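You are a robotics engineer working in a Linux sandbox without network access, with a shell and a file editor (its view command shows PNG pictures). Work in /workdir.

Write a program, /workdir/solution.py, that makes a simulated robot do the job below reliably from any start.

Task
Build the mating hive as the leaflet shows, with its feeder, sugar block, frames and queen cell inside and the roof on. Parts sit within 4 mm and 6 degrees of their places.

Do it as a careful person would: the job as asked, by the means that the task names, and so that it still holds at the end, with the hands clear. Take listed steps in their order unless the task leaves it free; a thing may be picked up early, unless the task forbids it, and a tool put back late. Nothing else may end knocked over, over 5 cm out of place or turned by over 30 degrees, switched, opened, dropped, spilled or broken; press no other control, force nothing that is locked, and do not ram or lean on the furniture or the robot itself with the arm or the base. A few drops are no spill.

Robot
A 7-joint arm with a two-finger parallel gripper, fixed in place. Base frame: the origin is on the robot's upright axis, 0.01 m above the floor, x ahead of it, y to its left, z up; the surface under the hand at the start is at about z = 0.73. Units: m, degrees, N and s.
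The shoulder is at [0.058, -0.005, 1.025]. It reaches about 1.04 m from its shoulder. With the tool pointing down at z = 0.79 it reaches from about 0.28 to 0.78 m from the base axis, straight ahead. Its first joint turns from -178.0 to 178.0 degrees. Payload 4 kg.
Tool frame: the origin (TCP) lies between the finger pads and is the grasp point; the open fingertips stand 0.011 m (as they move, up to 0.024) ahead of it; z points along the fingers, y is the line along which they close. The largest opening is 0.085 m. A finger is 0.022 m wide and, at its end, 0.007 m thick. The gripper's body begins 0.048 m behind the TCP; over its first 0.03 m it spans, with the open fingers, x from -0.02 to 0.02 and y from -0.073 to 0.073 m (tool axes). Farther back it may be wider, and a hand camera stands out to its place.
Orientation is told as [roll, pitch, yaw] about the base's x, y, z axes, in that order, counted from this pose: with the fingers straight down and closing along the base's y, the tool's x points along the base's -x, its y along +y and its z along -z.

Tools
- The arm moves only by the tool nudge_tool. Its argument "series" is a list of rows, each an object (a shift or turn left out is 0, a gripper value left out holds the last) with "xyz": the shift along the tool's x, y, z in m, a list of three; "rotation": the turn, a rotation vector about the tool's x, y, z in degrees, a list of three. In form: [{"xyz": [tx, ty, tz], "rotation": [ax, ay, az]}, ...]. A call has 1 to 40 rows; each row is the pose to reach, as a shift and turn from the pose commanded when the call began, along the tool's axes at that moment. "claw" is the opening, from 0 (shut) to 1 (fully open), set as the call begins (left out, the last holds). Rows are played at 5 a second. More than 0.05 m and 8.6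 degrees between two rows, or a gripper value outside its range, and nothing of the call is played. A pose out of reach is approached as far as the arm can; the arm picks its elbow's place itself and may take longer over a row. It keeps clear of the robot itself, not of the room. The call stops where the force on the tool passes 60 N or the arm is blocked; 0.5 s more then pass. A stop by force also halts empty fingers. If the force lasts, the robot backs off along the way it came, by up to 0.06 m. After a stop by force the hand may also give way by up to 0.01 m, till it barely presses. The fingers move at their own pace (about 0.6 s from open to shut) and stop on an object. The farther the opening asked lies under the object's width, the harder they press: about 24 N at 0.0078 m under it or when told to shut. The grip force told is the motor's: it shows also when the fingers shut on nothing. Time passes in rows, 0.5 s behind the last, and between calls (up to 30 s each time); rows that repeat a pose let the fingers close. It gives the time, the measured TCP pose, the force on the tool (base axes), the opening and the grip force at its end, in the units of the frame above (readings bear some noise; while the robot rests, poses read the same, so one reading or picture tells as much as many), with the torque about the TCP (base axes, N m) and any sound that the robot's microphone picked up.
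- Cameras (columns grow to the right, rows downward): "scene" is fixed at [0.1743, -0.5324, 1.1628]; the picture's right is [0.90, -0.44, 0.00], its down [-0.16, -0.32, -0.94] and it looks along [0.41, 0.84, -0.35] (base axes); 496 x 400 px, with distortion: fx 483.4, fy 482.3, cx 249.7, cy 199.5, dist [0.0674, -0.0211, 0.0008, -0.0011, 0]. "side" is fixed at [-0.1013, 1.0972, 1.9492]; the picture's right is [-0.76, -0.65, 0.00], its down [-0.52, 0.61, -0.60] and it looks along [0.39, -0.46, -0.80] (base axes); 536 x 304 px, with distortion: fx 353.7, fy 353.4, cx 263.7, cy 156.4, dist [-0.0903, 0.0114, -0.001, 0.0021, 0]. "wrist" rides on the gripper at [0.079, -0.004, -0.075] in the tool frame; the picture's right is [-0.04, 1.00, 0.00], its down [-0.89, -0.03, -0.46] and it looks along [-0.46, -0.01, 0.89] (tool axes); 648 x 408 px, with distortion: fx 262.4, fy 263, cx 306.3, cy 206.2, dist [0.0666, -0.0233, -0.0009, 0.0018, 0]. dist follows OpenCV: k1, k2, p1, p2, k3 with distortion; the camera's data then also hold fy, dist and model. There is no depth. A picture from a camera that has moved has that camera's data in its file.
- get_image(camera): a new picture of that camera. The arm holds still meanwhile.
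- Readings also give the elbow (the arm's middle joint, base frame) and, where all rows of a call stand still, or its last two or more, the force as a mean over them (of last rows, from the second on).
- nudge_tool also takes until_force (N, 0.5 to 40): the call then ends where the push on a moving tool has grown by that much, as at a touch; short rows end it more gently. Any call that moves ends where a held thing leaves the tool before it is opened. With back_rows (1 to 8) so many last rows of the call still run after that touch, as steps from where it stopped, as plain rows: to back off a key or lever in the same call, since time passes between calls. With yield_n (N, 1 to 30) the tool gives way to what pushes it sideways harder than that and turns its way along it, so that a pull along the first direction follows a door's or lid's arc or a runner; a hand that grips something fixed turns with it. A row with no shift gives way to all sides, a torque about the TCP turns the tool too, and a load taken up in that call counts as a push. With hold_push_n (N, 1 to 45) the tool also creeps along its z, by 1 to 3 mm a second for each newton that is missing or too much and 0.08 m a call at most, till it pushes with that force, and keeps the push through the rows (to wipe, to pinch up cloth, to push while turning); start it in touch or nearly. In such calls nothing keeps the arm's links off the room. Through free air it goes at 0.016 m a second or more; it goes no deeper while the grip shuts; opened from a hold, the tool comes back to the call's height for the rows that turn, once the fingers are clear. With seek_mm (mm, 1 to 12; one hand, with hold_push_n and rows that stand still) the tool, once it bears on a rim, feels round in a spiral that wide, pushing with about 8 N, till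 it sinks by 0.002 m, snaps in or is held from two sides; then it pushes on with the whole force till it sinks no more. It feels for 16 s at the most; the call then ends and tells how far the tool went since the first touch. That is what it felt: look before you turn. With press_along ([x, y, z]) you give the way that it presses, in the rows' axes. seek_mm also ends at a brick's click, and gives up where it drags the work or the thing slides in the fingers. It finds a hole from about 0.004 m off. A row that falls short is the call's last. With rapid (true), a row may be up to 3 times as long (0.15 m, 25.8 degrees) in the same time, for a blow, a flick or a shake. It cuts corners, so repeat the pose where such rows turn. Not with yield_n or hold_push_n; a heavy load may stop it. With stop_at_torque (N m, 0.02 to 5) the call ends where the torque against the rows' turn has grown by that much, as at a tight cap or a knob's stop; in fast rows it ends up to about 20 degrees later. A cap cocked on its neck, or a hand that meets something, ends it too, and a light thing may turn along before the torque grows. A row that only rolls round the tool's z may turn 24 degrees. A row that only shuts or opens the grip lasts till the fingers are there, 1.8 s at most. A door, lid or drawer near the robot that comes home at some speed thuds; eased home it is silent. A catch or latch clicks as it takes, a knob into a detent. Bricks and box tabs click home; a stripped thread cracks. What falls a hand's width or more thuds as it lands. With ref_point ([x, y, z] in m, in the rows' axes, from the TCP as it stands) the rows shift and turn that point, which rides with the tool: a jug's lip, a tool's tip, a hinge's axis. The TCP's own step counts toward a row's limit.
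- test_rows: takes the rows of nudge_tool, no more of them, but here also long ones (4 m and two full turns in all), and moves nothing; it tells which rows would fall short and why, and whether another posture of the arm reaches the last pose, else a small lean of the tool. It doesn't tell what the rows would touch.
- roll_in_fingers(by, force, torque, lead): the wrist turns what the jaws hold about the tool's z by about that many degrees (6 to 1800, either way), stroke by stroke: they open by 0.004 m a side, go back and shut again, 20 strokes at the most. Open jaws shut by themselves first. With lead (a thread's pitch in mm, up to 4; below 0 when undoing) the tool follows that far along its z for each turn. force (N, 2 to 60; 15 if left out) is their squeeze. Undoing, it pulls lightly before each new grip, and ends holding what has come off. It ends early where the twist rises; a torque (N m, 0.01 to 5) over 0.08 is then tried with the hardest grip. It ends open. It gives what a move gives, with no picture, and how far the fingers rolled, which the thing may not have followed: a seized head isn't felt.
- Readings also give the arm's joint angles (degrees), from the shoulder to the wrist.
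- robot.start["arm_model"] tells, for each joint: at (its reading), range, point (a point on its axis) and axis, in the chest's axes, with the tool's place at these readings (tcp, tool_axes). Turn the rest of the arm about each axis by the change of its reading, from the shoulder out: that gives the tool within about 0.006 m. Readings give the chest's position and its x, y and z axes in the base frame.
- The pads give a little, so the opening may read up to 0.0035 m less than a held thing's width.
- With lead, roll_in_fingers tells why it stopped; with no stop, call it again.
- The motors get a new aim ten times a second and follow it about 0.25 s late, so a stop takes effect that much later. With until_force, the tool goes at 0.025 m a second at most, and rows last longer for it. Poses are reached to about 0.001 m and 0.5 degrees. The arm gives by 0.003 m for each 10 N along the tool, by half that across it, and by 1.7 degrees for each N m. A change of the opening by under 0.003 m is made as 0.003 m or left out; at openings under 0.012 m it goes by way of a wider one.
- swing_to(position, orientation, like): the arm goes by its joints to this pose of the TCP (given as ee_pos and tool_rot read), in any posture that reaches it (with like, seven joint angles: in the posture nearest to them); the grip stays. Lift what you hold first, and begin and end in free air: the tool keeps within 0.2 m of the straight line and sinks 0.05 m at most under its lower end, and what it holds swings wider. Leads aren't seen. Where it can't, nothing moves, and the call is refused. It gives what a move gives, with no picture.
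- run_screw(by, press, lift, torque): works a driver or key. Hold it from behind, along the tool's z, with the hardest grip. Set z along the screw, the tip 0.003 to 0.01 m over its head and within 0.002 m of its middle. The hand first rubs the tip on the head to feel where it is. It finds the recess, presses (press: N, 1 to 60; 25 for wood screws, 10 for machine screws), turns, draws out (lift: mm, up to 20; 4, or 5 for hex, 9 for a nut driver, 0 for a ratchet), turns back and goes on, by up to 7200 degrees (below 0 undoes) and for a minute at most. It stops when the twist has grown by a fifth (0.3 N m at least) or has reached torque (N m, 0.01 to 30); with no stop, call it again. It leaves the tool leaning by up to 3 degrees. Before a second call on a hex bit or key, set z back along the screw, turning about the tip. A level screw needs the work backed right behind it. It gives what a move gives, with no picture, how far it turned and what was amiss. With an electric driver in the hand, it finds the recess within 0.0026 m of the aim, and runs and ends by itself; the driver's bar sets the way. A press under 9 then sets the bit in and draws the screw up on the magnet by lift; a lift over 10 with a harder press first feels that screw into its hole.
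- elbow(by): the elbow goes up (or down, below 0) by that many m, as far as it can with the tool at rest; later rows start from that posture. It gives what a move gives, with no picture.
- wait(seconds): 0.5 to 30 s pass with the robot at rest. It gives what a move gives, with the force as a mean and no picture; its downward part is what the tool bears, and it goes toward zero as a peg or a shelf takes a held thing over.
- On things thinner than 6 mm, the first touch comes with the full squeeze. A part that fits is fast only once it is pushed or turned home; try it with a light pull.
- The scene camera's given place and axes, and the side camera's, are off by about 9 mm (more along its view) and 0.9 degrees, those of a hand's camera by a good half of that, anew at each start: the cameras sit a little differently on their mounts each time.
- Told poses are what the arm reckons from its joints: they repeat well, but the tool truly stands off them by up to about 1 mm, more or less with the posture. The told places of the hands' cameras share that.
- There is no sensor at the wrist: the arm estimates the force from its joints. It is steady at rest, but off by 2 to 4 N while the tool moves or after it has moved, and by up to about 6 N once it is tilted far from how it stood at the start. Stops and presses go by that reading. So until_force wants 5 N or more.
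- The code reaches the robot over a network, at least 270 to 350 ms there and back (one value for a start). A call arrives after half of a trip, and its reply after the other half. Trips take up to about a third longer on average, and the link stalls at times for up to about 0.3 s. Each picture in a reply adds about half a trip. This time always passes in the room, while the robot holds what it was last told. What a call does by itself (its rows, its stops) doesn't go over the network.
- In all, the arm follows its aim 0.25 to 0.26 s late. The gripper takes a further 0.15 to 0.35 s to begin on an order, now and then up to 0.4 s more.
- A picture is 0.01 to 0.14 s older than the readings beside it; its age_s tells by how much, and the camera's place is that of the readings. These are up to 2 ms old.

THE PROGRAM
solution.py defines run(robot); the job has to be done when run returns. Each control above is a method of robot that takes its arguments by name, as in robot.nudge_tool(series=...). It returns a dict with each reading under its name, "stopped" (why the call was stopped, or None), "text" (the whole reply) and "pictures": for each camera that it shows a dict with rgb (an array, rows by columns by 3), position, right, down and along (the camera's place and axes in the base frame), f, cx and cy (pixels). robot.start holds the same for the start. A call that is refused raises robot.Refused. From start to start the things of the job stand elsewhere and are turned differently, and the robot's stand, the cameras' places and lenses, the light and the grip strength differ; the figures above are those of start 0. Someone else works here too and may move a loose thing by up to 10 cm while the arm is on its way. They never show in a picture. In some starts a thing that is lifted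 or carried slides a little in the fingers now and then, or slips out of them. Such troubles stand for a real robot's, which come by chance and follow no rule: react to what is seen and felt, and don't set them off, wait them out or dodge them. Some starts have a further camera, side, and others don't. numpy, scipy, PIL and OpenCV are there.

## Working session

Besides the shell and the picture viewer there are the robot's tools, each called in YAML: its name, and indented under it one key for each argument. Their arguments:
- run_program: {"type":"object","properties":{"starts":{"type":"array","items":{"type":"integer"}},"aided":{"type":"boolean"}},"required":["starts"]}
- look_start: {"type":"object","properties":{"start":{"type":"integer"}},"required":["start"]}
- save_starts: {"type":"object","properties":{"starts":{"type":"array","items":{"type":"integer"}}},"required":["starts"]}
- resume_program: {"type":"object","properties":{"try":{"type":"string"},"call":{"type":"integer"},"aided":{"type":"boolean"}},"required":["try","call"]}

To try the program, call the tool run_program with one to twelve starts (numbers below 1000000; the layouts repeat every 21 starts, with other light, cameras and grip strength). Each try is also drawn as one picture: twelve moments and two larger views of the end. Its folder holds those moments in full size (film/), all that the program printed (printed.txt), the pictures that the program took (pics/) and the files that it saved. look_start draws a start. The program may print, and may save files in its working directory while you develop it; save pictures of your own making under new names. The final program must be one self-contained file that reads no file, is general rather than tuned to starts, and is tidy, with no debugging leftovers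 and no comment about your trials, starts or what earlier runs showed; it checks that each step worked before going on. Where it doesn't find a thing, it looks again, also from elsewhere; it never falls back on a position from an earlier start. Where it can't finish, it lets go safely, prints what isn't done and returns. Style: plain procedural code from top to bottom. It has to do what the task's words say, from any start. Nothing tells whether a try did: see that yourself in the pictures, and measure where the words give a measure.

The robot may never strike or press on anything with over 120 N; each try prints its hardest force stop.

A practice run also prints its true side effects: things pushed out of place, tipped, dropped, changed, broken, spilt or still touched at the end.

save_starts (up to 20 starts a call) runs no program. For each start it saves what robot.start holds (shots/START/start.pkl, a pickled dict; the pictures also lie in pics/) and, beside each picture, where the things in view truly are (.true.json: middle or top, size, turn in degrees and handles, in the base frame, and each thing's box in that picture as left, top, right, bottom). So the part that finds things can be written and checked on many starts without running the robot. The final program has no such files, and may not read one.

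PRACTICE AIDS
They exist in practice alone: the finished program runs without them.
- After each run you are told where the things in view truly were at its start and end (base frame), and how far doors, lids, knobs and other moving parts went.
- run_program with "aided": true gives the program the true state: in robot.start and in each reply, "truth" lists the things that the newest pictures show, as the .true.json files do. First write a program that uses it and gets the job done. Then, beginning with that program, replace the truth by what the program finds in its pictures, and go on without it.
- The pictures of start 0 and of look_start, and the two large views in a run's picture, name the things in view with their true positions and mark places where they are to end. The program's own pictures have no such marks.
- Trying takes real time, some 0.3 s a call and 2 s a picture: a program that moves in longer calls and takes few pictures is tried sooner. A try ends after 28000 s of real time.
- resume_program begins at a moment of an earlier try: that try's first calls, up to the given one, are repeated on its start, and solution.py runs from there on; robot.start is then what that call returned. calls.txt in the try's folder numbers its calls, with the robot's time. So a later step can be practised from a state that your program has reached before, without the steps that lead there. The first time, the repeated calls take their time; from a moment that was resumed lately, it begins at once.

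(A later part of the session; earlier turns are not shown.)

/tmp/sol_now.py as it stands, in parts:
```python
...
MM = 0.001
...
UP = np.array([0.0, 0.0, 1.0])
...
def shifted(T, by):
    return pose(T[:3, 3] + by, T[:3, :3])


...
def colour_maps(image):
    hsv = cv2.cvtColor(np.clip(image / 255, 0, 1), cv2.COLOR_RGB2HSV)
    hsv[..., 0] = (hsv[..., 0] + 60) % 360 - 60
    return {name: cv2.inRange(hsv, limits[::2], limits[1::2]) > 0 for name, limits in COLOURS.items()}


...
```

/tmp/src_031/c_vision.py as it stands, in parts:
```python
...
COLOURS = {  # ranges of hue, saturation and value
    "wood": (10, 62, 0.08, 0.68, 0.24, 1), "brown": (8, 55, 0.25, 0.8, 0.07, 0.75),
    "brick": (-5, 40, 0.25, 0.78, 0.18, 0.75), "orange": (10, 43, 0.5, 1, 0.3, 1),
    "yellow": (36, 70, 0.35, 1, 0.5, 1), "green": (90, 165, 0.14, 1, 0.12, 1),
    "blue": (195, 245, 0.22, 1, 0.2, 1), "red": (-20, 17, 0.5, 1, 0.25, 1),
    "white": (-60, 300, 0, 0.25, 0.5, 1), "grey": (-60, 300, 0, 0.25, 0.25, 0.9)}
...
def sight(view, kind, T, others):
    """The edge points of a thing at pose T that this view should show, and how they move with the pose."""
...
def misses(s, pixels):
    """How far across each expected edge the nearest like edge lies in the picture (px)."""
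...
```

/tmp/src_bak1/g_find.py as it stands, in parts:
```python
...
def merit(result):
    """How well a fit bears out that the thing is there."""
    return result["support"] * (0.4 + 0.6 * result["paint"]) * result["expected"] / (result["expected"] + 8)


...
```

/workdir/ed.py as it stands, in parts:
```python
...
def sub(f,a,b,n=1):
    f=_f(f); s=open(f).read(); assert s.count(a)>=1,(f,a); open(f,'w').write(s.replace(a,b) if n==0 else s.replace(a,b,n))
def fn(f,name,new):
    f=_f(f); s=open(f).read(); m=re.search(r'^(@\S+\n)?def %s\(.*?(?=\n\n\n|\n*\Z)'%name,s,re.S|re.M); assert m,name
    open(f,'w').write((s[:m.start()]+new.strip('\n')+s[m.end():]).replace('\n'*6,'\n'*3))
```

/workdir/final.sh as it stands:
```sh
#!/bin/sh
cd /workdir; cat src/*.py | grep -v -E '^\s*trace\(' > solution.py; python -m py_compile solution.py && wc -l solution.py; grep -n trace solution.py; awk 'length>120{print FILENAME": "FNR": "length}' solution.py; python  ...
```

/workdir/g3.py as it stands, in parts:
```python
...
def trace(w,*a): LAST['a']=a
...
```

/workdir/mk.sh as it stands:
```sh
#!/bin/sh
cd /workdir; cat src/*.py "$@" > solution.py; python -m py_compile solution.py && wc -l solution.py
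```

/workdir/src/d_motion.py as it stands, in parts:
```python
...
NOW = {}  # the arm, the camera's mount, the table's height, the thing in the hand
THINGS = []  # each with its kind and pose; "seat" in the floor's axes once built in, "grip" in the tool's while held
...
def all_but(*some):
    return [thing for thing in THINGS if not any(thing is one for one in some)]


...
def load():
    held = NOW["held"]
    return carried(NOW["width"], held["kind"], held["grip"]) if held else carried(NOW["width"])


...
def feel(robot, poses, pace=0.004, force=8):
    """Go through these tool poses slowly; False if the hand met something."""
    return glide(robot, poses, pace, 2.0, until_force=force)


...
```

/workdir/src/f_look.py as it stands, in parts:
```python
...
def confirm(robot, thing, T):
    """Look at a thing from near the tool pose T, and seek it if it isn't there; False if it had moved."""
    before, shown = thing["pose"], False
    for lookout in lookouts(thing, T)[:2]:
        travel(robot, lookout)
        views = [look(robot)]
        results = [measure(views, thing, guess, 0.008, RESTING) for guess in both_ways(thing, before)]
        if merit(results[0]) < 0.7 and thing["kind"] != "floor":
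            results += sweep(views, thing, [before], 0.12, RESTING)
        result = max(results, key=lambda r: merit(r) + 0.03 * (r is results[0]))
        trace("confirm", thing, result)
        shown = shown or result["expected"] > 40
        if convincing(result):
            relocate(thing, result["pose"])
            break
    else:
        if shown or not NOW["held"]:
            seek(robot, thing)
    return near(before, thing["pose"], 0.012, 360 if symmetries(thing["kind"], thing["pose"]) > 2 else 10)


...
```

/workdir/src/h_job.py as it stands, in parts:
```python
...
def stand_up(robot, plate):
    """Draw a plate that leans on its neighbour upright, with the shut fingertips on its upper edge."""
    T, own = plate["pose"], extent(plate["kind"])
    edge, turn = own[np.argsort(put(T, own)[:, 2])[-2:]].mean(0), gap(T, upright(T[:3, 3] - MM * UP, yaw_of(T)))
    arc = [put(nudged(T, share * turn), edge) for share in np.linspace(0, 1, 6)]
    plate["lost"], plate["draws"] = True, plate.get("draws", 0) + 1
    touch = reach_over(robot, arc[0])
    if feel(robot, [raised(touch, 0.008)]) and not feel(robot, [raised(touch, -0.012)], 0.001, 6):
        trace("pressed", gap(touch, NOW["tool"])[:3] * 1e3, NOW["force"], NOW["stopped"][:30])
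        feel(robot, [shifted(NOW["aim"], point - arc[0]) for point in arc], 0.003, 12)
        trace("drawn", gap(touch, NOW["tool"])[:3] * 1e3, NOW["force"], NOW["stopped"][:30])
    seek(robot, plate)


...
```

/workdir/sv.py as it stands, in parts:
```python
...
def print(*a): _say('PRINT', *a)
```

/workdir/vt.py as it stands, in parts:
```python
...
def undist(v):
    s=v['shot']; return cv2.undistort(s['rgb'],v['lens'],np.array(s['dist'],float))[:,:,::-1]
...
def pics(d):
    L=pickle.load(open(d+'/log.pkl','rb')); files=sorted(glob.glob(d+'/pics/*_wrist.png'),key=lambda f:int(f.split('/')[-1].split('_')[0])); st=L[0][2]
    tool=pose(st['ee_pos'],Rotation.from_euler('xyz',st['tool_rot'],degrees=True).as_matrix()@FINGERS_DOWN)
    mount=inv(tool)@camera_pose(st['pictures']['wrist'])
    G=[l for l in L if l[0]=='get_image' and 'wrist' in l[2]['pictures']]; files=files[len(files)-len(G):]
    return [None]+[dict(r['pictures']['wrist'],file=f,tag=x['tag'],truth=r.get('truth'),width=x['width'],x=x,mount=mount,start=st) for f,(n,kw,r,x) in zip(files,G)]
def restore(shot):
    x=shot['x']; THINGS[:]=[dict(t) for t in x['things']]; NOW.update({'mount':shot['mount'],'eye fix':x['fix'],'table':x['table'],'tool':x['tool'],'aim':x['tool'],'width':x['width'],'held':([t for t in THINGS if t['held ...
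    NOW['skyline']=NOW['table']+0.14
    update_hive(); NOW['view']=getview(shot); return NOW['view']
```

View /workdir/v/a.png

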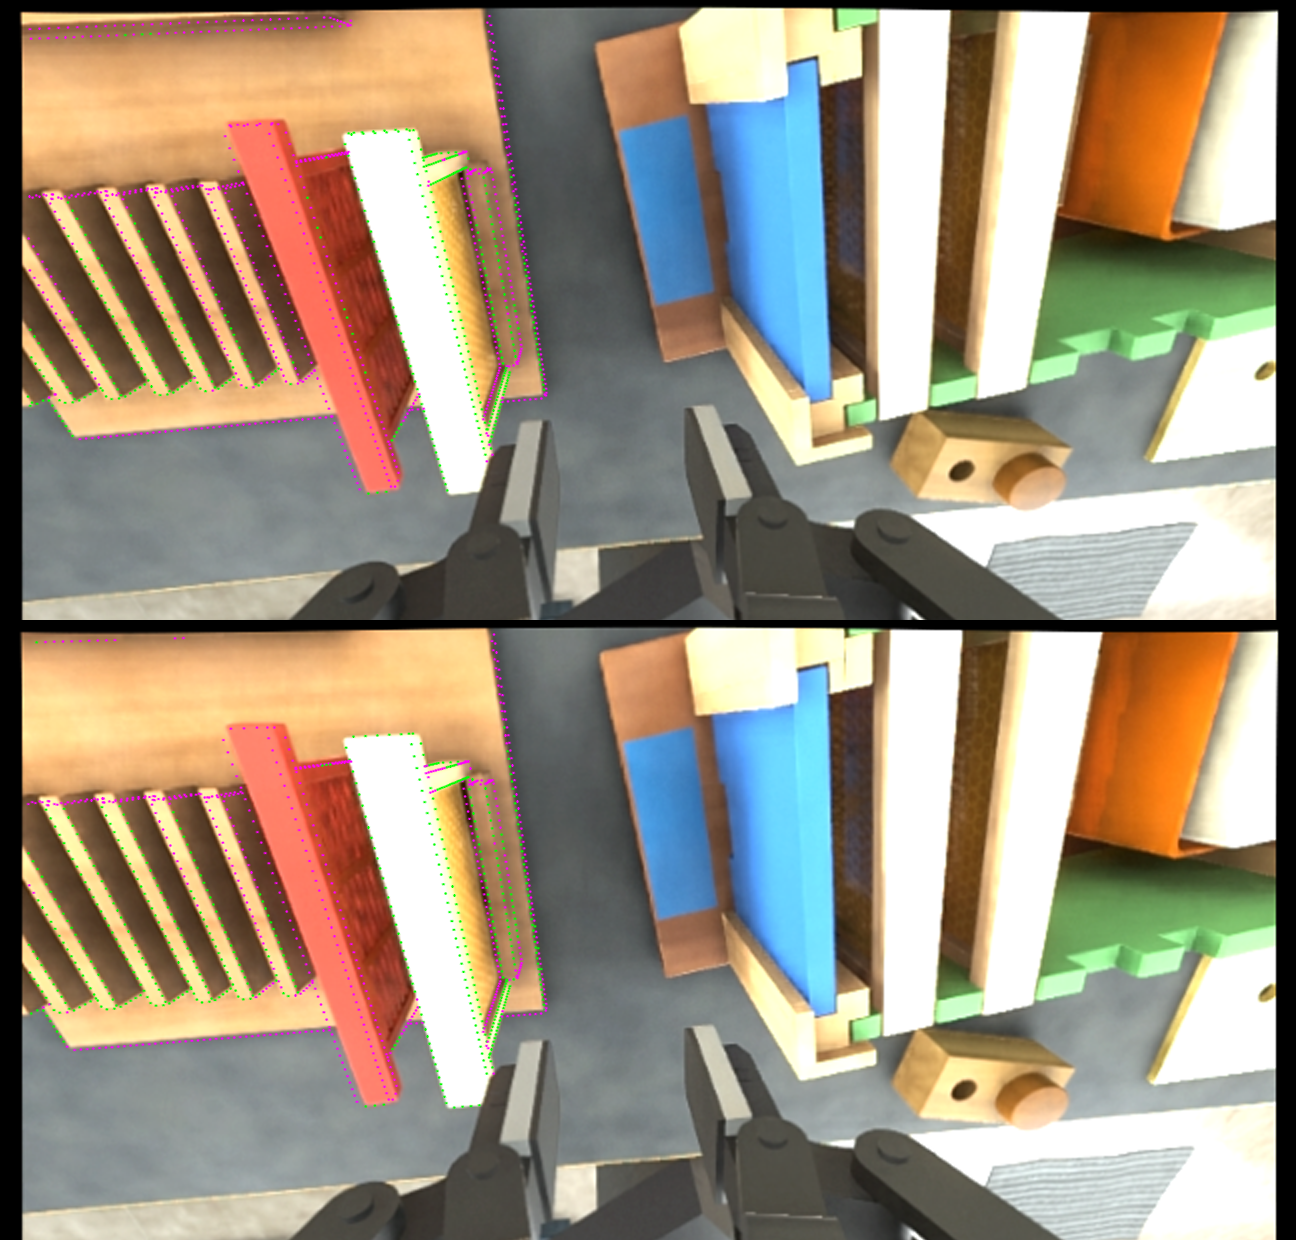

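```bash
cd /workdir && grep -n -i "colour\|paint" src/c_vision.py | cut -c1-170; sed -n '/^COLOURS/,/^def tool_of/p' src/c_vision.py | head -70; python - <<'E'
exec(open('vt.py').read())
P=pics('runs/036_start153'); v=restore(P[40]); I=undist(v)[:,:,::-1]
print(I[150,212],I[100,197],I[200,225],I[215,620], I[100,440])
E
```

```text
53:    colour = np.array([s["colour"] or "" for s in shape])[owner]
54:    edges = dict(point=point, along=along, a=a, b=b, rounding=rounding, inner=inner, colour=colour)
59:    """Which edges bound a coloured face that looks up, and the way out of that face at each."""
61:    top = (np.maximum(a[:, 2], b[:, 2]) > 0.4) & ~edges["inner"] & (edges["colour"] != "")
80:COLOURS = {  # ranges of hue, saturation and value
111:def colour_maps(image):
114:    return {name: cv2.inRange(hsv, limits[::2], limits[1::2]) > 0 for name, limits in COLOURS.items()}
138:                tree=cKDTree(edge_keys(pixels, angles)), distance=distance, colours=colour_maps(image),
190:    colour = np.where(top, edges["colour"], "")[index]
191:    paint = {name: look_up(view["colours"][name], within[colour == name]) for name in set(colour) - {""}}
195:                paint=paint)
254:    paint = [np.concatenate([s["paint"].get(name, []) for s in sights]) for name in COLOURS]
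255:    right, asked = (sum(count(hits) / (len(hits) + 30) for hits in paint) for count in (np.sum, len))
257:                sharp=sharp / (expected + 1), paint=(right + 0.03) / (asked + 0.03))
306:def level_edges(view, colour, z, origin, count):
307:    """Maps of the plane at height z, one for each heading: how near a border of this colour faces that way."""
311:        ours = look_up(view["colours"][colour], view["pixels"] - 1.8 * side * normal)
333:    levels = [(colour, round(z / CELL) * CELL) for colour, z in zip(edges["colour"][index], points[:, 2])]
373:def border_maps(view, colour, blur):
374:    """Maps of a picture, one for each heading: how clearly a border of this colour faces that way."""
377:        ours = look_up(view["colours"][colour], view["pixels"] - 1.8 * np.c_[np.cos(angles), np.sin(angles)])
407:    index = np.flatnonzero((edges["colour"] != "") & ~edges["inner"])
409:    colours, layer = np.unique(edges["colour"][index], return_inverse=True)
416:        maps = [np.array([border_maps(view, colour, blur) for colour in colours]) for view in views]
COLOURS = {  # ranges of hue, saturation and value
    "wood": (10, 62, 0.08, 0.68, 0.24, 1), "brown": (8, 55, 0.25, 0.8, 0.07, 0.75),
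    "brick": (-5, 40, 0.25, 0.78, 0.18, 0.75), "orange": (10, 43, 0.5, 1, 0.3, 1),
    "yellow": (36, 70, 0.35, 1, 0.5, 1), "green": (90, 165, 0.14, 1, 0.12, 1),
    "blue": (195, 245, 0.22, 1, 0.2, 1), "red": (-20, 17, 0.5, 1, 0.25, 1),
    "white": (-60, 300, 0, 0.25, 0.5, 1), "grey": (-60, 300, 0, 0.25, 0.25, 0.9)}


def camera_pose(shot):
    axes = np.array([shot["right"], shot["down"], shot["along"]], float).T
    return pose(shot["position"], Rotation.from_matrix(axes).as_matrix())


def picture_edges(image, valid):
    """Edge points to a fraction of a pixel, with the angle of each one's normal."""
    smooth = cv2.GaussianBlur(image, (0, 0), 0.6)
    dx, dy = (cv2.Scharr(smooth, cv2.CV_32F, k, 1 - k) / 32 for k in (1, 0))
    xx, yy, xy = dot(dx, dx), dot(dy, dy), dot(dx, dy)
    strength = np.sqrt((xx + yy + np.hypot(xx - yy, 2 * xy)) / 2)
    cosine, sine = (cv2.GaussianBlur(m, (0, 0), 1.0) for m in (xx - yy, 2 * xy))
    least = np.maximum(0.2 * cv2.dilate(strength, np.ones((5, 5))),
                       np.maximum(2.5 + 0.02 * smooth.mean(2), 2.5 * np.percentile(strength, 30)))
    v, u = np.nonzero(valid & (strength > least))
    du = (cosine[v, u] > 0).astype(int)
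    before, here, after = (strength[v + k * (1 - du), u + k * du] for k in (-1, 0, 1))
    shift = 0.5 * (before - after) / np.minimum(before - 2 * here + after, -1e-6)
    peak = (here >= before) & (here > after)
    return (np.c_[u + shift * du, v + shift * (1 - du)][peak],
            np.arctan2(sine[v, u], cosine[v, u])[peak] / 2 % np.pi)


def colour_maps(image):
    hsv = cv2.cvtColor(np.clip(image / 255, 0, 1), cv2.COLOR_RGB2HSV)
    hsv[..., 0] = (hsv[..., 0] + 60) % 360 - 60
    return {name: cv2.inRange(hsv, limits[::2], limits[1::2]) > 0 for name, limits in COLOURS.items()}


def edge_keys(pixels, angles):
    return np.c_[pixels, 2 * np.cos(2 * angles), 2 * np.sin(2 * angles)]


def make_view(shot, width):
    """A picture of the hand's camera without its distortion, with its edges and the distances to them."""
    rows, columns = shot["rgb"].shape[:2]
    lens = np.array([[shot["f"], 0, shot["cx"] - 0.5], [0, shot.get("fy", shot["f"]), shot["cy"] - 0.5], [0, 0, 1]])
    maps = cv2.initUndistortRectifyMap(lens, np.array(shot.get("dist", [0] * 5), float), None, lens,
                                       (columns, rows), cv2.CV_32FC1)
    image = cv2.remap(shot["rgb"].astype(np.float32), *maps, cv2.INTER_CUBIC, borderMode=cv2.BORDER_REPLICATE)
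    valid = cv2.erode(cv2.remap(np.ones((rows, columns), np.uint8), *maps, cv2.INTER_NEAREST),
                      np.ones((7, 7)), borderValue=0) > 0
    pixels, angles = picture_edges(image, valid)
    distance = np.empty((WAYS, rows, columns), np.uint8)
    for k in range(WAYS):
        u, v = np.rint(pixels[np.cos(2 * (angles - np.pi * k / WAYS)) > np.cos(1.8 * np.pi / WAYS)]).astype(int).T
        free = np.ones((rows, columns), np.uint8)
        free[v, u] = 0
        distance[k] = np.minimum(8 * cv2.distanceTransform(free, cv2.DIST_L2, 5), 255)
    return dict(told=camera_pose(shot), width=width, lens=lens, valid=valid, pixels=pixels, angles=angles,
                tree=cKDTree(edge_keys(pixels, angles)), distance=distance, colours=colour_maps(image),
                light=image.mean(2))


def eye_of(view):
    return view["told"] @ NOW["eye fix"]


def tool_of(view):
[254 255 251] [255 255 255] [255 255 243] [251 254 241] [255 255 237]
```

```bash
cd /workdir && cat > /tmp/a.py <<'E'
import glob,re,collections,numpy as np
S=collections.defaultdict(list)
for f in sorted(glob.glob('runs/0[23]*_start*/trace.txt')):
    for k,s,e,p,n in re.findall(r'(?:confirm|track|examine) ([a-z ]+?) (\d\.\d+)/(\d+)/(\d\.\d+).* pic (\d+)',open(f).read()):
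        if float(s)>0.72 and int(e)>30: S[k].append((float(p),f[5:8]+'/'+f.split('start')[1].split('/')[0]+':'+n))
for k,v in S.items():
    v.sort(); p=np.array([x[0] for x in v]); seen=[]; 
    for x in v:
        if x[0]<0.5 and x[1].split(':')[0] not in [y.split(':')[0] for y in seen]: seen.append(x[1])
    print(k,len(v),np.percentile(p,[1,5,10,25,50]).round(2),seen[:7],len(seen))
E
python /tmp/a.py; sed -n 172,196p src/c_vision.py
```

```text
feeder 138 [0.73 0.76 0.83 0.91 0.97] [] 0
floor 2252 [0.47 0.58 0.65 0.75 0.83] ['020/111:140', '020/100:149', '020/104:143', '020/109:140', '026/130:142', '026/142:139', '026/146:169'] 22
sugar block 118 [1. 1. 1. 1. 1.] [] 0
end wall 108 [0.99 1.   1.   1.   1.  ] [] 0
entrance wall 106 [0.98 0.99 1.   1.   1.  ] [] 0
side wall 242 [0.99 1.   1.   1.   1.  ] [] 0
frame 325 [0.41 0.69 0.81 0.98 1.  ] ['035/153:23', '034/153:27'] 2
excluder 105 [1. 1. 1. 1. 1.] [] 0
cover 115 [0.82 0.97 1.   1.   1.  ] ['020/89:113'] 1
bung 93 [0.68 1.   1.   1.   1.  ] [] 0
queen cell 77 [1. 1. 1. 1. 1.] [] 0
roof 119 [0.9  0.99 0.99 1.   1.  ] [] 0
stand 40 [0.11 0.12 0.12 0.15 0.62] ['034/153:70', '036/153:37', '035/153:26'] 3
    out = unit(np.cross(along, toward))
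    out = np.where(border[:, None], out * np.sign(dot(out, a + b))[:, None], unit(a + b))
    points = core + edges["rounding"] * out
    pixels = project(view, points)
    shown = np.where(edges["inner"], facing.min(1), facing.max(1)) > 0
    shown &= (border | (edges["rounding"][:, 0] < 1.8 * MM)) & (size(np.cross(along, toward)) > 0.15)
    index = np.flatnonzero(shown & look_up(view["valid"], pixels) & (dot(toward, eye[:3, 2]) < -0.2))
    blockers = [(hand_shape(view["width"])[:-3], tool_of(view)), (SHAPES[kind], T)]
    blockers += [(SHAPES[o["kind"]], tool_of(view) @ o["grip"] if o is NOW["held"] else o["pose"]) for o in others]
    for shape, place in blockers:
        index = index[~hidden(shape, place, eye[:3, 3], points[index] + 0.3 * MM * out[index])]
    points, pixels = points[index], pixels[index]
    rates = np.stack([project(view, points + 1e-5 * e) - pixels for e in np.eye(3)], -1) / 1e-5
    tangent = dot(rates, along[index, None])
    normal = unit(tangent) @ [[0, 1], [-1, 0]]
    weight = np.where(border, 1.0, np.where(edges["inner"], 0.3, 0.5))[index] * np.minimum(size(tangent) / 1500, 1)
    top, outward = top_edges(edges, T)
    within = project(view, points - (edges["rounding"][index] + 2.2 * MM) * outward[index])
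    colour = np.where(top, edges["colour"], "")[index]
    paint = {name: look_up(view["colours"][name], within[colour == name]) for name in set(colour) - {""}}
    return dict(view=view, index=index, points=points, pixels=pixels, normal=normal, weight=weight,
                angle=np.arctan2(normal[:, 1], normal[:, 0]) % np.pi,
                rates=np.concatenate([rates, np.cross((points - T[:3, 3])[:, None], rates)], -1),
                paint=paint)
```

```bash
cd /workdir && cat > hv.py <<'E'
from vt import *
import vt, collections
from multiprocessing import Pool
def one(d):
    try: P=pics(d)
    except Exception: return []
    out=[]
    for k in range(16,len(P)-1,9):
        try: v=restore(P[k])
        except Exception: continue
        hsv=cv2.cvtColor(undist(v)[:,:,::-1].astype(np.float32)/255,cv2.COLOR_RGB2HSV); hsv[...,0]=(hsv[...,0]+60)%360-60
        for t in THINGS:
            if t['held'] or 'lost' in t or t['kind']=='leaflet': continue
            s=sight(v,t['kind'],t['pose'],all_but(t))
            if len(s['index'])<40 or (np.abs(misses(s,s['pixels']))<1.5).mean()<0.6: continue
            C=[sight(dict(v,colours={n:hsv[...,c] for n in COLOURS}),t['kind'],t['pose'],all_but(t))['paint'] for c in range(3)]
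            for n in C[0]:
                if len(C[0][n])>15: out.append((n,t['kind'],d[5:8]+'/'+d.split('start')[1]+':%d'%k,*[float(np.median(c[n])) for c in C]))
    return out
R=sum(Pool(2).map(one,sorted(glob.glob('runs/0[23]*_start*')+glob.glob('runs/01[5-9]_start*')),1),[])
pickle.dump(R,open('/tmp/hv.pkl','wb'))
E
grep -A8 "^def look_up" src/c_vision.py; timeout 570 python hv.py; cat > /tmp/a.py <<'E'
exec(open('vt.py').read())
import collections
R=pickle.load(open('/tmp/hv.pkl','rb')); G=collections.defaultdict(list)
for r in R: G[r[0],r[1]].append(r[3:])
for k in sorted(G):
    a=np.array(G[k]); L=COLOURS[k[0]]; q=np.percentile(a,[0.5,50,99.5],axis=0).T
    print(*k,len(a),'H',q[0].round(),'S',q[1],'V',q[2],'out%',[round(100*float(x)) for c in range(3) for x in ((a[:,c]<L[2*c]).mean(),(a[:,c]>L[2*c+1]).mean())])
E
python /tmp/a.py
```

```text
def look_up(image, pixels):
    """The values of an image at these pixels, 0 outside it."""
    u, v = np.rint(np.clip(pixels, -1, 1e4)).astype(int).T
    rows, columns = image.shape
    return image[v % rows, u % columns] * ((u >= 0) & (u < columns) & (v >= 0) & (v < rows))


# ---------------------------------------------------------------- fitting a shape to pictures

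blue entrance wall 337 H [ 32. 214. 224.] S [0.21 0.64 0.74] V [0.29 0.7  0.99] out% [3, 0, 1, 0, 0, 0]
blue floor 413 H [ 43. 216. 229.] S [0.26 0.56 0.7 ] V [0.27 0.55 0.87] out% [1, 0, 0, 0, 0, 0]
brick bung 359 H [ 2. 23. 37.] S [0.18 0.5  0.73] V [0.22 0.43 0.68] out% [0, 0, 3, 0, 0, 0]
brown floor 855 H [ 15.  30. 217.] S [0.28 0.53 0.74] V [0.15 0.44 0.87] out% [0, 7, 0, 0, 0, 1]
brown stand 838 H [19. 29. 45.] S [0.36 0.51 0.7 ] V [0.17 0.44 0.95] out% [0, 0, 0, 0, 0, 3]
green side wall 813 H [ 25. 116. 140.] S [0.22 0.36 0.53] V [0.23 0.59 1.  ] out% [12, 0, 0, 0, 0, 0]
grey roof 342 H [-40. 144. 261.] S [0.01 0.08 0.22] V [0.37 0.56 0.83] out% [0, 0, 0, 0, 0, 0]
orange feeder 455 H [15. 29. 59.] S [0.07 0.74 0.97] V [0.15 0.57 0.98] out% [0, 2, 19, 0, 6, 0]
red excluder 362 H [-14.   4.  17.] S [0.48 0.74 0.93] V [0.42 0.78 1.  ] out% [0, 0, 1, 0, 0, 0]
white end wall 367 H [-41.  48. 255.] S [0.   0.07 0.53] V [0.62 0.91 1.  ] out% [0, 0, 0, 3, 0, 0]
white sugar block 369 H [-12.  51. 252.] S [0.   0.09 0.31] V [0.39 0.81 1.  ] out% [0, 0, 0, 3, 6, 0]
wood cover 541 H [26. 39. 63.] S [0.1  0.39 0.57] V [0.53 0.88 1.  ] out% [0, 1, 1, 0, 0, 0]
wood floor 751 H [25. 38. 60.] S [0.17 0.44 0.63] V [0.44 0.8  1.  ] out% [0, 0, 0, 0, 0, 0]
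wood frame 1101 H [24. 39. 60.] S [0.08 0.43 0.58] V [0.47 0.84 1.  ] out% [0, 0, 1, 0, 0, 0]
wood plug block 533 H [15. 29. 41.] S [0.26 0.46 0.65] V [0.28 0.48 0.79] out% [0, 0, 0, 0, 0, 0]
wood roof 200 H [20. 30. 42.] S [0.31 0.49 0.66] V [0.36 0.55 0.94] out% [0, 0, 0, 0, 0, 0]
yellow queen cell 336 H [39. 52. 66.] S [0.21 0.69 0.94] V [0.44 0.95 1.  ] out% [0, 0, 5, 0, 1, 0]
```

```bash
cd /workdir && python - <<'E'
from ed import *
fn('c','colour_maps','''def colour_maps(image):
    """Where a picture shows each colour; pale wood may be overexposed to white."""
    hsv = cv2.cvtColor(np.clip(image / 255, 0, 1), cv2.COLOR_RGB2HSV)
    hsv[..., 0] = (hsv[..., 0] + 60) % 360 - 60
    maps = {name: cv2.inRange(hsv, limits[::2], limits[1::2]) > 0 for name, limits in COLOURS.items()}
    maps["wood"] |= maps["white"] & (image[..., :2].min(2) > 247)
    return maps
''')
sub('c','"brown": (8, 55, 0.25, 0.8, 0.07, 0.75)','"brown": (8, 55, 0.25, 0.8, 0.07, 0.85)')
sub('f','key=lambda r: merit(r) + 0.03 * (r is results[0]))','key=lambda r: merit(r) + r["support"] + 0.06 * (r is results[0]))')
sub('h','''feel(robot, [shifted(NOW["aim"], point - arc[0]) for point in arc], 0.003, 12)''','''feel(robot, [shifted(NOW["aim"], point - arc[0] - 2.5 * MM * UP) for point in arc], 0.003, 20)''')
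E
cat fake.py; grep -l "discover\|find_everything" *.py; sed -n '1,/^def seek/p' src/g_find.py
```

```text
import tl, numpy as np
from scipy.spatial.transform import Rotation as Rot
class Fake:
    class Refused(Exception): pass
    def __init__(s,i,G):
        s.start=tl.start(i); s.G=G; s.i=i; s.T=G['pose'](s.start['ee_pos'],Rot.from_euler('xyz',s.start['tool_rot'],degrees=True).as_matrix()@G['FINGERS_DOWN']); s.rows=0; s.worst=0; s.low=9
    def nudge_tool(s,series,**kw):
        G=s.G; P=[s.T]+[s.T@G['pose'](r['xyz'],Rot.from_rotvec(r['rotation'],degrees=True).as_matrix()) for r in series]; assert len(series)<=40
        for A,B in zip(P,P[1:]):
            g=G['gap'](A,B); assert np.linalg.norm(g[:3])<=0.05 and np.degrees(np.linalg.norm(g[3:]))<=8.6,g
        s.T=P[-1]; s.rows+=len(series); s.worst=max(s.worst,G['strain'](np.array(P[3:]+P[-1:])).max()); s.low=min(s.low,min(p[2,3] for p in P))
        return dict(ee_pos=s.T[:3,3],tool_rot=Rot.from_matrix(s.T[:3,:3]@G['FINGERS_DOWN']).as_euler('xyz',degrees=True),gripper_width=0.085,wrist_force=[0,0,0],stopped=None)
    def get_image(s,camera): return dict(truth=tl.truth(s.i))
d1.py
mid.py
q5.py
solution.py


# ---------------------------------------------------------------- finding the things

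NOMINAL_TABLE = 0.73
WANTED = ["roof", "cover", "leaflet", "stand", "side wall", "side wall", "entrance wall", "end wall",
          "feeder", "sugar block", "plug block", "bung", "queen cell"]
STANDS_AT = dict.fromkeys(SLOTS, 0.008) | {"bung": 0.028, "leaflet": 0.0027}  # heights of the holders


def viewpoint(target, distance, roll, lean, sway=0, lift=12):
    """The tool pose that has the target `lift` degrees above the middle of the camera's picture."""
    axes = from_polar(polar(pose(target))[0], 0, 0, sway * DEG, -lean * DEG, roll * DEG)[:3, :3]
    camera = pose(axes=axes) @ NOW["mount"]
    return pose(target - distance * camera[:3, :3] @ [0, -np.sin(lift * DEG), np.cos(lift * DEG)] - camera[:3, 3], axes)


def work_spot(radius=0.6, turn=0.0):
    """A point of the table, told from the middle of the work area."""
    return from_polar(NOW["bearing"] + turn * DEG, radius, NOW["table"])[:3, 3]


def look_from(robot, tools):
    """Pictures from those of these tool poses to which the way is free."""
    views = []
    for T in tools:
        rise(robot)
        if way_across(NOW["aim"], T, load()):
            travel(robot, T)
            views.append(look(robot))
    return views or [look(robot)]


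def survey(robot, farther=0.0):
    """Pictures of the whole work area from well above it: along its far side, and back along its near side."""
    stops = [(0.68, turn, 0.42, 24) for turn in range(-52, 53, 26)] + [(0.5, turn, 0.36, 10) for turn in (38, 0, -38)]
    tools = [viewpoint(work_spot(radius + farther, turn), distance, 0, lean + 150 * farther, lift=8)
             for radius, turn, distance, lean in stops]
    return look_from(robot, [eased(T) for T in tools])


def look_around(robot, target, distance, count):
    """Pictures of a point from several sides, from about this far."""
    rows, obstacles = load(), boxes_of(all_but(NOW["held"]))
    angles = grid(np.arange(-count, count + 1) * 26, np.arange(-18, 46, 9), np.arange(-24, 25, 12))
    for far in distance + np.arange(6) * 0.04:
        tools = np.array([viewpoint(target, far, *a) for a in angles])
        usable = [k for k in np.flatnonzero((strain(tools) < 0.7) & (size(angles[:, 1:]) < 46))
                  if depth_under(tools[k], rows) < -0.02 and room_along([tools[k]], rows, obstacles) > 0.019]
        if len(usable) > 10 * count:
            break
    if not usable:
        return survey(robot)
    angles, chosen = angles[usable] * [0.3, 1, 1], [0]
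    while len(chosen) < count:
        chosen.append(np.argmax(size(angles[:, None] - angles[chosen]).min(1)))
    return look_from(robot, [tools[usable[k]] for k in sorted(chosen, reverse=bool(polar(NOW["aim"])[5] > 0))])


def has_room(thing, T):
    """Whether a thing could be at T without running into the others."""
    rows = boxes(SHAPES[thing["kind"]], T)
    return all(clearance(rows, boxes(SHAPES[t["kind"]], t["pose"])) > (-0.002 if t["kind"] == thing["kind"] else -0.012)
               for t in all_but(*model_of(thing)[1], NOW["held"]) if "lost" not in t)


def sweep(views, thing, poses, within, doubt):
    """Search the views for a thing that lies like one of these poses, with any yaw and within a square around it."""
    groups, count = ([views], 24) if thing["kind"] == "leaflet" else ([[view] for view in views], 3)
    found = [(score, T, group) for group in groups for rest in poses
             for score, T in search(group, model_of(thing)[0], rest, within, count) if has_room(thing, T)]
    found, guesses = sorted(found, key=lambda f: -f[0])[:5 + count + 2 * len(poses)], []
    for result in sorted((measure(group, thing, T, 0.01, doubt) for _, T, group in found), key=merit, reverse=True):
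        if merit(result) > 0.2 and not any(near(T, result["pose"], 0.006, 20) for T in guesses):
            guesses += both_ways(thing, result["pose"])
    results = [measure(views, thing, T, 0.01, doubt) for T in guesses[:3 + len(poses)]]
    return [result for result in results if has_room(thing, result["pose"])]


def turned_over(kind, T):
    """T, and T turned in each way that leaves the thing's box much as it is."""
    middle, count = pose(middle_of(kind)), 4 if len(solid(SHAPES[kind])) == 1 else 2
    return [T @ middle @ pose(axes=spin([k * 2 * np.pi / count, 0, 0]) @ spin([0, 0, yaw])) @ inv(middle)
            for k in range(count) for yaw in (0, np.pi)]


def leaning_fits(views, thing, middle, within):
    """Fits of a part that may lean on something, around a point of the table."""
    known, found = [t for t in all_but(NOW["held"]) if "lost" not in t], []
    views = [unexplained(view, known) for view in views]
    for T in search_leaning(views, thing["kind"], middle, within):
        if not any(near(T, other, 0.008, 20) for other in found):
            found.append(T)
    best = max((measure_freely(views, thing, T) for T in found[:8]), key=evidence)
    whole = sum(sight(view, thing["kind"], best["pose"], [])["weight"].sum() for view in views)
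    return [measure_freely(views, thing, T) for T in turned_over(thing["kind"], best["pose"])
            if best["expected"] > 0.3 * whole]


def hollowness(views, T):
    """How much darker than its rim the mouth of a feeder at T looks, in the views that face it."""
    rim, mouth = (put(T, grid([-x, x], range(-24, 25, 6), [58]) * MM) for x in (22, 7))
    return sum((0.88 * look_up(view["light"], project(view, rim)) - look_up(view["light"], project(view, mouth))).sum()
               for view in views if put(inv(T), eye_of(view)[:3, 3])[2] > 0.1)


def recognise(views, thing, middle, within):
    """The best fit of a thing around a point of the table, however it lies; None if the views don't show it."""
    kind = thing["kind"]
    lying = [shifted(rest, middle) for rest in rests(kind)]
    places = slot_places(kind) + [p for step in STEPS if step[0] == kind for p in hive_places(step)[:1]]
    twins = [t["pose"] for t in all_but(thing) if t["kind"] == kind]
    results = [measure(views, thing, T, 0.014, RESTING) for T in [pose_of(p) for p in places] + [thing.get("pose")]
               if T is not None and not any(near(T, twin, 0.018) for twin in twins)]
    for poses in ([raised(lying[0], STANDS_AT.get(kind, 0))], lying[kind not in STANDS_AT:]):
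        results = sorted(results + sweep(views, thing, poses, within, RESTING), key=merit, reverse=True)
        if results and merit(results[0]) > 0.62:
            break
    if "lost" in thing and places:
        guesses = results[:3] + list(filter(convincing, leaning_fits(views, thing, middle, within)))
        results += [dict(measure_freely(views, thing, guess["pose"]), leaning=True) for guess in guesses]
    trace("guesses", thing, results)
    best = max(filter(convincing, results), key=lambda r: evidence(r) * (1 - 0.06 * ("leaning" in r)), default=None)
    if best and kind == "feeder":
        best["pose"] = max(turned_over(kind, best["pose"])[::4], key=lambda T: hollowness(views, T))
    return best


def as_fallen(kind, T, start):
    """Of the poses that look like T, the one that a part falling from the pose `start` most likely took."""
    if kind in ROUND and abs(T[2, 2]) < 0.9:
        return T @ upright((0, 0, 0), np.arctan2(T[2, 1], T[2, 0]))
    if len(SHAPES[kind]) > 1:
        return T
    away = UP + 0.3 * unit((middle_of(kind, T) - start[:3, 3]) * [1, 1, 0])
    return max(turned_over(kind, T)[::2], key=lambda P: P[:3, 2] @ away + 0.6 * abs(P[:3, 1] @ start[:3, 1]))


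def seek(robot, thing):
```

```bash
cd /workdir && cat q5.py; (nohup python q5.py runs/028_start15{2,3,7} runs/026_start1* runs/025_start13[017] > /tmp/q5.txt 2>&1 &); sleep 2; ./mk.sh dev.py mid.py
```

```text
from vt import *
import vt,re
d='runs/021_start120'; P=pics(d); restore(P[13])
V=[getview(p) for p in P[1:]]
TT=truethings([p['truth'] for p in P[1:]]); THINGS[:]=[dict(kind=t['kind'],pose=t['pose']) for t in TT if t['kind']=='floor']; update_hive()
W=[t for t in TT if t['kind']=='end wall'][0]
def tr(w,*a):
    if w=='guesses' and a[0]['kind']=='end wall':
        for r in a[1]: print((inv(W['pose'])@r['pose'])[:3,3]*1e3,'%.3f %d %.2f %.3f %.2f'%(r['support'],r['expected'],r['paint'],evidence(r),merit(r)))
vt.trace=tr
calibrate(V,all_of('floor')[0]); NOW['bearing']=0
for k in WANTED[:8]: discover(V,k,0.5)
print((inv(W['pose'])@all_of('end wall')[0]['pose'])[:3,3]*1e3)
print([[t['centre'] for t in p['truth'] if t['name']=='end wall'] for p in P[1:4]])
2073 solution.py
```

resume_program:
  try: "027_start153"
  call: 317
  aided: true

```text
start 153: the program ran to its end; ended at 998 s after 105 calls; force stops 0; side effects: none; picture: runs/037_start153/film.png
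truly, at the start (base frame, m): hive floor middle [0.409, 0.405, 0.804], turned -25.0 degrees; notched hive wall middle [0.198, 0.643, 0.801], turned 145.0 degrees; notched hive wall middle [0.224, 0.68, 0.801], turned 145.0 degrees; entrance wall middle [0.053, 0.609, 0.801], turned -35.0 degrees; end wall middle [0.119, 0.564, 0.801], turned -35.0 degrees; comb frame middle [0.086, 0.586, 0.795], turned 145.0 degrees; comb frame middle [0.152, 0.541, 0.795], turned 145.0 degrees; comb frame middle [0.218, 0.495, 0.795], turned 145.0 degrees; queen excluder middle [0.185, 0.518, 0.795], turned 145.0 degrees; hive feeder middle [0.46, 0.522, 0.772], turned 66.0 degrees; sugar block middle [0.234, 0.307, 0.779], turned 127.0 degrees; inner cover middle [0.597, 0.108, 0.754], turned -32.0 degrees; queen cell middle [0.636, 0.487, 0.764], turned -89.0 degrees; feed hole bung middle [0.382, 0.204, 0.781], turned -139.0 degrees; hive roof middle [0.822, 0.279, 0.775], turned 70.0 degrees; hive parts stand middle [0.164, 0.593, 0.758], turned -35.0 degrees
truly, at the end (base frame, m): hive floor middle [0.41, 0.405, 0.804], turned -26.0 degrees; notched hive wall middle [0.45, 0.452, 0.809], turned -26.0 degrees; notched hive wall middle [0.399, 0.344, 0.809], turned -26.0 degrees; entrance wall middle [0.329, 0.443, 0.809], turned -26.0 degrees; end wall middle [0.519, 0.353, 0.809], turned -26.0 degrees; comb frame middle [0.356, 0.43, 0.815], turned 155.0 degrees; comb frame middle [0.421, 0.399, 0.815], turned 154.0 degrees; comb frame middle [0.389, 0.414, 0.815], turned 154.0 degrees; queen excluder middle [0.45, 0.386, 0.815], turned 154.0 degrees; hive feeder middle [0.492, 0.366, 0.788], turned 154.0 degrees; sugar block middle [0.492, 0.365, 0.799], turned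 155.0 degrees; inner cover middle [0.597, 0.108, 0.754], turned -32.0 degrees; queen cell middle [0.636, 0.487, 0.764], turned -89.0 degrees; feed hole bung middle [0.382, 0.204, 0.781], turned -139.0 degrees; hive roof middle [0.822, 0.279, 0.775], turned 70.0 degrees; plug block middle [0.37, 0.217, 0.76], turned -47.0 degrees
cal True
[('leaflet', False, False), ('stand', False, False), ('floor', False, False), ('frame', False, True), ('excluder', False, True), ('cover', False, False), ('queen cell', False, False), ('bung', False, False), ('roof', False, False), ('plug block', False, False)]
The hive is built.
real 220 cpu 59 pictures 38 sim 997
```

```bash
cd /workdir && grep -v -E ' (grip|track|guide|aim) ' runs/037_start153/trace.txt | cut -c1-150 | tail -n +4 | head -40; cut -c1-200 /tmp/q5.txt
```

```text
  40  822.5  guesses frame 0.68L 0.51 0.42L 0.41 0.39
  40  822.5 SOUGHT frame 0.75/261/0.91 [-10.5   7.6   1.4  10.5  15.2   0.4] tilt 18 L true [(array([187.9, -97.5,  21.6]), 0), (array([-5.1,  5.5,  0
  44  853.2 pressed [0.2 0.4 0.1] [ 0.1 -0.1  0.7] stopped in row 13: the force o
  45  856.2 drawn [-22.9  16.5   0.6] [1.1 0.1 3.4] 
  53  873.2  guesses frame 0.76 0.76 0.76 0.76L 0.76L
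  53  873.2 SOUGHT frame 0.79/280/1.00 [ -1.7   1.4  -0.8  23.8 -16.4 177.6] tilt 0  true [(array([ 205.2, -112.0,   20.6]), 0), (array([0.2, 0.0, 0.6
  53  873.2 PLAN ('frame', -2.9, 0, 28.1) cost 1.1 width 18.2 tilt 0  q [ 17.8  20.2 -37.3 115.5 -34.6  40.4 131.7]
  56  893.1   confirm frame 0.84/138/1.00 [ 0.5  0.0  0.5  0.0  0.0 -0.0] pic 21
  61  903.7  closed 17.8 of 18.2 F [1.2 0.3 1.1]
  62  903.7   gripped frame 0.92/75/1.00 [-0.4  0.3 -0.3 -0.0  0.1 -0.0] pic 23
  65  911.7   confirm floor 0.80/858/0.90 [-0.2 -0.2  0.2  0.1 -0.1  0.0] pic 24
  71  922.0  lowered, left 75.6 free [ 0.6  0.1 75.5 -0.1  0.1  0.3] arm [ 0.5  0.6 -0.7 -0.1  0.1  0.2] F [-0.5 -0.4 -0.3]
  73  929.6  lowered, left 1.3 STOP [ 0.1  0.8  1.1 -0.1  0.0  0.3] arm [-0.1  0.7 -0.0 -0.1  0.1  0.3] F [ 0.6  0.7 -0.4]
  79  941.9   examine floor 0.76/1391/0.89 [ 0.7  0.2  0.2 -0.2 -0.1  0.1] pic 29
  79  941.9   examine frame 0.80/259/1.00 [-0.1 -0.4  0.7  0.1  0.1  0.4] 0.84/257/1.00 [-1.2 -0.1  0.9  0.5  0.9  0.3] pic 29
  79  941.9 PLACED frame [ 0.4 -0.5  0.6] tilt 0 z 0.028
  79  941.9 PLAN ('excluder', 28.0, 0, 28.1) cost 1.3 width 12.4 tilt 0  q [ 67.3  50.4  25.3  48.7  -7.3  93.5 -52.7]
  82  948.0   confirm excluder 0.64/122/1.00 [-3.2  0.2  0.6 -0.0 -0.0  0.3] pic 30
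  87  959.3  closed 12.3 of 12.4 F [-0.3  1.4 -0.7]
  88  959.3   gripped excluder 0.95/69/1.00 [ 1.7  0.5 -0.3 -0.0 -0.4 -0.1] pic 32
  91  967.3   confirm floor 0.80/942/0.86 [-0.2 -0.2  0.7  0.0 -0.0  0.1] pic 33
  97  977.8  lowered, left 76.6 free [-0.3 -0.5 76.5  0.0 -0.1 -0.0] arm [-0.1 -0.4  0.4 -0.0 -0.1 -0.0] F [0.8 0.0 0.1]
  99  984.9  lowered, left 0.2 free [ 0.5 -0.1  0.2 -0.0 -0.1 -0.3] arm [ 0.5 -0.1  2.0  0.1 -0.1 -0.0] F [0.3 0.9 3.4]
 105  997.0   examine floor 0.75/1619/0.88 [ 0.2  0.4  0.5 -0.0 -0.1 -0.3] pic 38
 105  997.0   examine excluder 0.81/226/0.99 [-0.1  0.2  0.7 -0.1 -0.1 -0.1] 0.85/226/0.99 [ 0.3 -0.1  1.0 -0.3 -0.4 -0.1] pic 38
 105  997.0 PLACED excluder [-0.4  0.0  0.6] tilt 0 z 0.028
 105  997.0 PRINT The hive is built.
[0.74 1.21 0.09] 0.958 228 1.00 3.599 0.93
[0.74 1.21 0.09] 0.958 228 1.00 3.599 0.93
[80.65 12.38  0.26] 0.878 239 0.03 1.402 0.36
[80.65 12.39  0.26] 0.878 239 0.03 1.402 0.36
[-365.71  -98.72    0.99] 0.248 392 0.30 0.625 0.14
[-220.48  -49.27    8.8 ] 0.239 531 0.03 0.473 0.10
[-366.21  -53.85    0.29] 0.176 463 0.17 0.401 0.09
[-288.18 -109.86    0.2 ] 0.117 347 0.29 0.283 0.07
[-542.2  -296.34    0.33] 0.056 26 0.19 0.050 0.02
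[0.74 1.21 0.09]
[[[0.706, 0.202, 0.789]], [[0.706, 0.202, 0.789]], [[0.706, 0.202, 0.789]]]
```

```bash
cd /workdir && ./final.sh && python un.py; rm -rf /tmp/src_038; cp -r src /tmp/src_038; cp solution.py /tmp/solution_038.py; cat fin.py | head -30
```

```text
1947 solution.py
python3.13: No module named pyflakes
unused global run
['right', 'down', 'cx', 'cy', 'joint angles', 'text', 'scene']
kw out; kw degrees; kw until_force; kw axis; kw key; kw return_inverse; kw output_type; kw camera; kw like; kw distance_upper_bound; kw reverse; kw claw; kw rcond; kw orientation; kw rotation; kw indexing; kw series; kw default; import pickle,numpy as np,sys
NOM={'hive feeder':[(75.5,0,45)],'sugar block':[(75.5,0,56)],'end wall':[(104.85,0,66)],'entrance wall':[(-104.85,0,66)],'notched hive wall':[(0,59.95,66),(0,-59.95,66)],'comb frame':[(-75.2,0,72),(-39.2,0,72),(-3.3,0,72)],'queen excluder':[(28,0,72)],'inner cover':[(0,0,127)],'feed hole bung':[(71.8,0,126)],'queen cell':[(-57.2,0,115.3)],'hive roof':[(0,0,140.7)]}
for d in sys.argv[1:]:
    L=pickle.load(open(d+'/log.pkl','rb')); last={}
    for i,(n,kw,r,x) in enumerate(L):
        if n=='get_image' and r.get('truth'):
            F=[t for t in r['truth'] if t['name']=='hive floor']
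            if not F: continue
            f=F[0]; a=np.radians(f['yaw']); R=np.array([[np.cos(a),np.sin(a),0],[-np.sin(a),np.cos(a),0],[0,0,1]])
            for t in r['truth']:
                if t['name'] in NOM:
                    p=R@(np.array(t['centre'])-f['centre'])*1e3-[15.75,0,-61]
                    for k,q in enumerate(NOM[t['name']]):
                        if np.linalg.norm(p-q)<15: last[t['name'],k]=(*(p-q),t['tilt'])
    sl=open(d+'/trace.txt').read().count('SLIDE')
    bad=' '.join('%s(%.0f,%.0f,%.0f;%d)'%(k[0].split()[-1] if 'sugar' not in k[0] else 'SUGAR',*v) for k,v in last.items() if np.linalg.norm(v[:3])>2.8 or abs(v[2])>1.6 or v[3]>1)
    if bad or len(last)<14: print(d[5:],len(last),'S%d'%sl if sl else '',bad)
```

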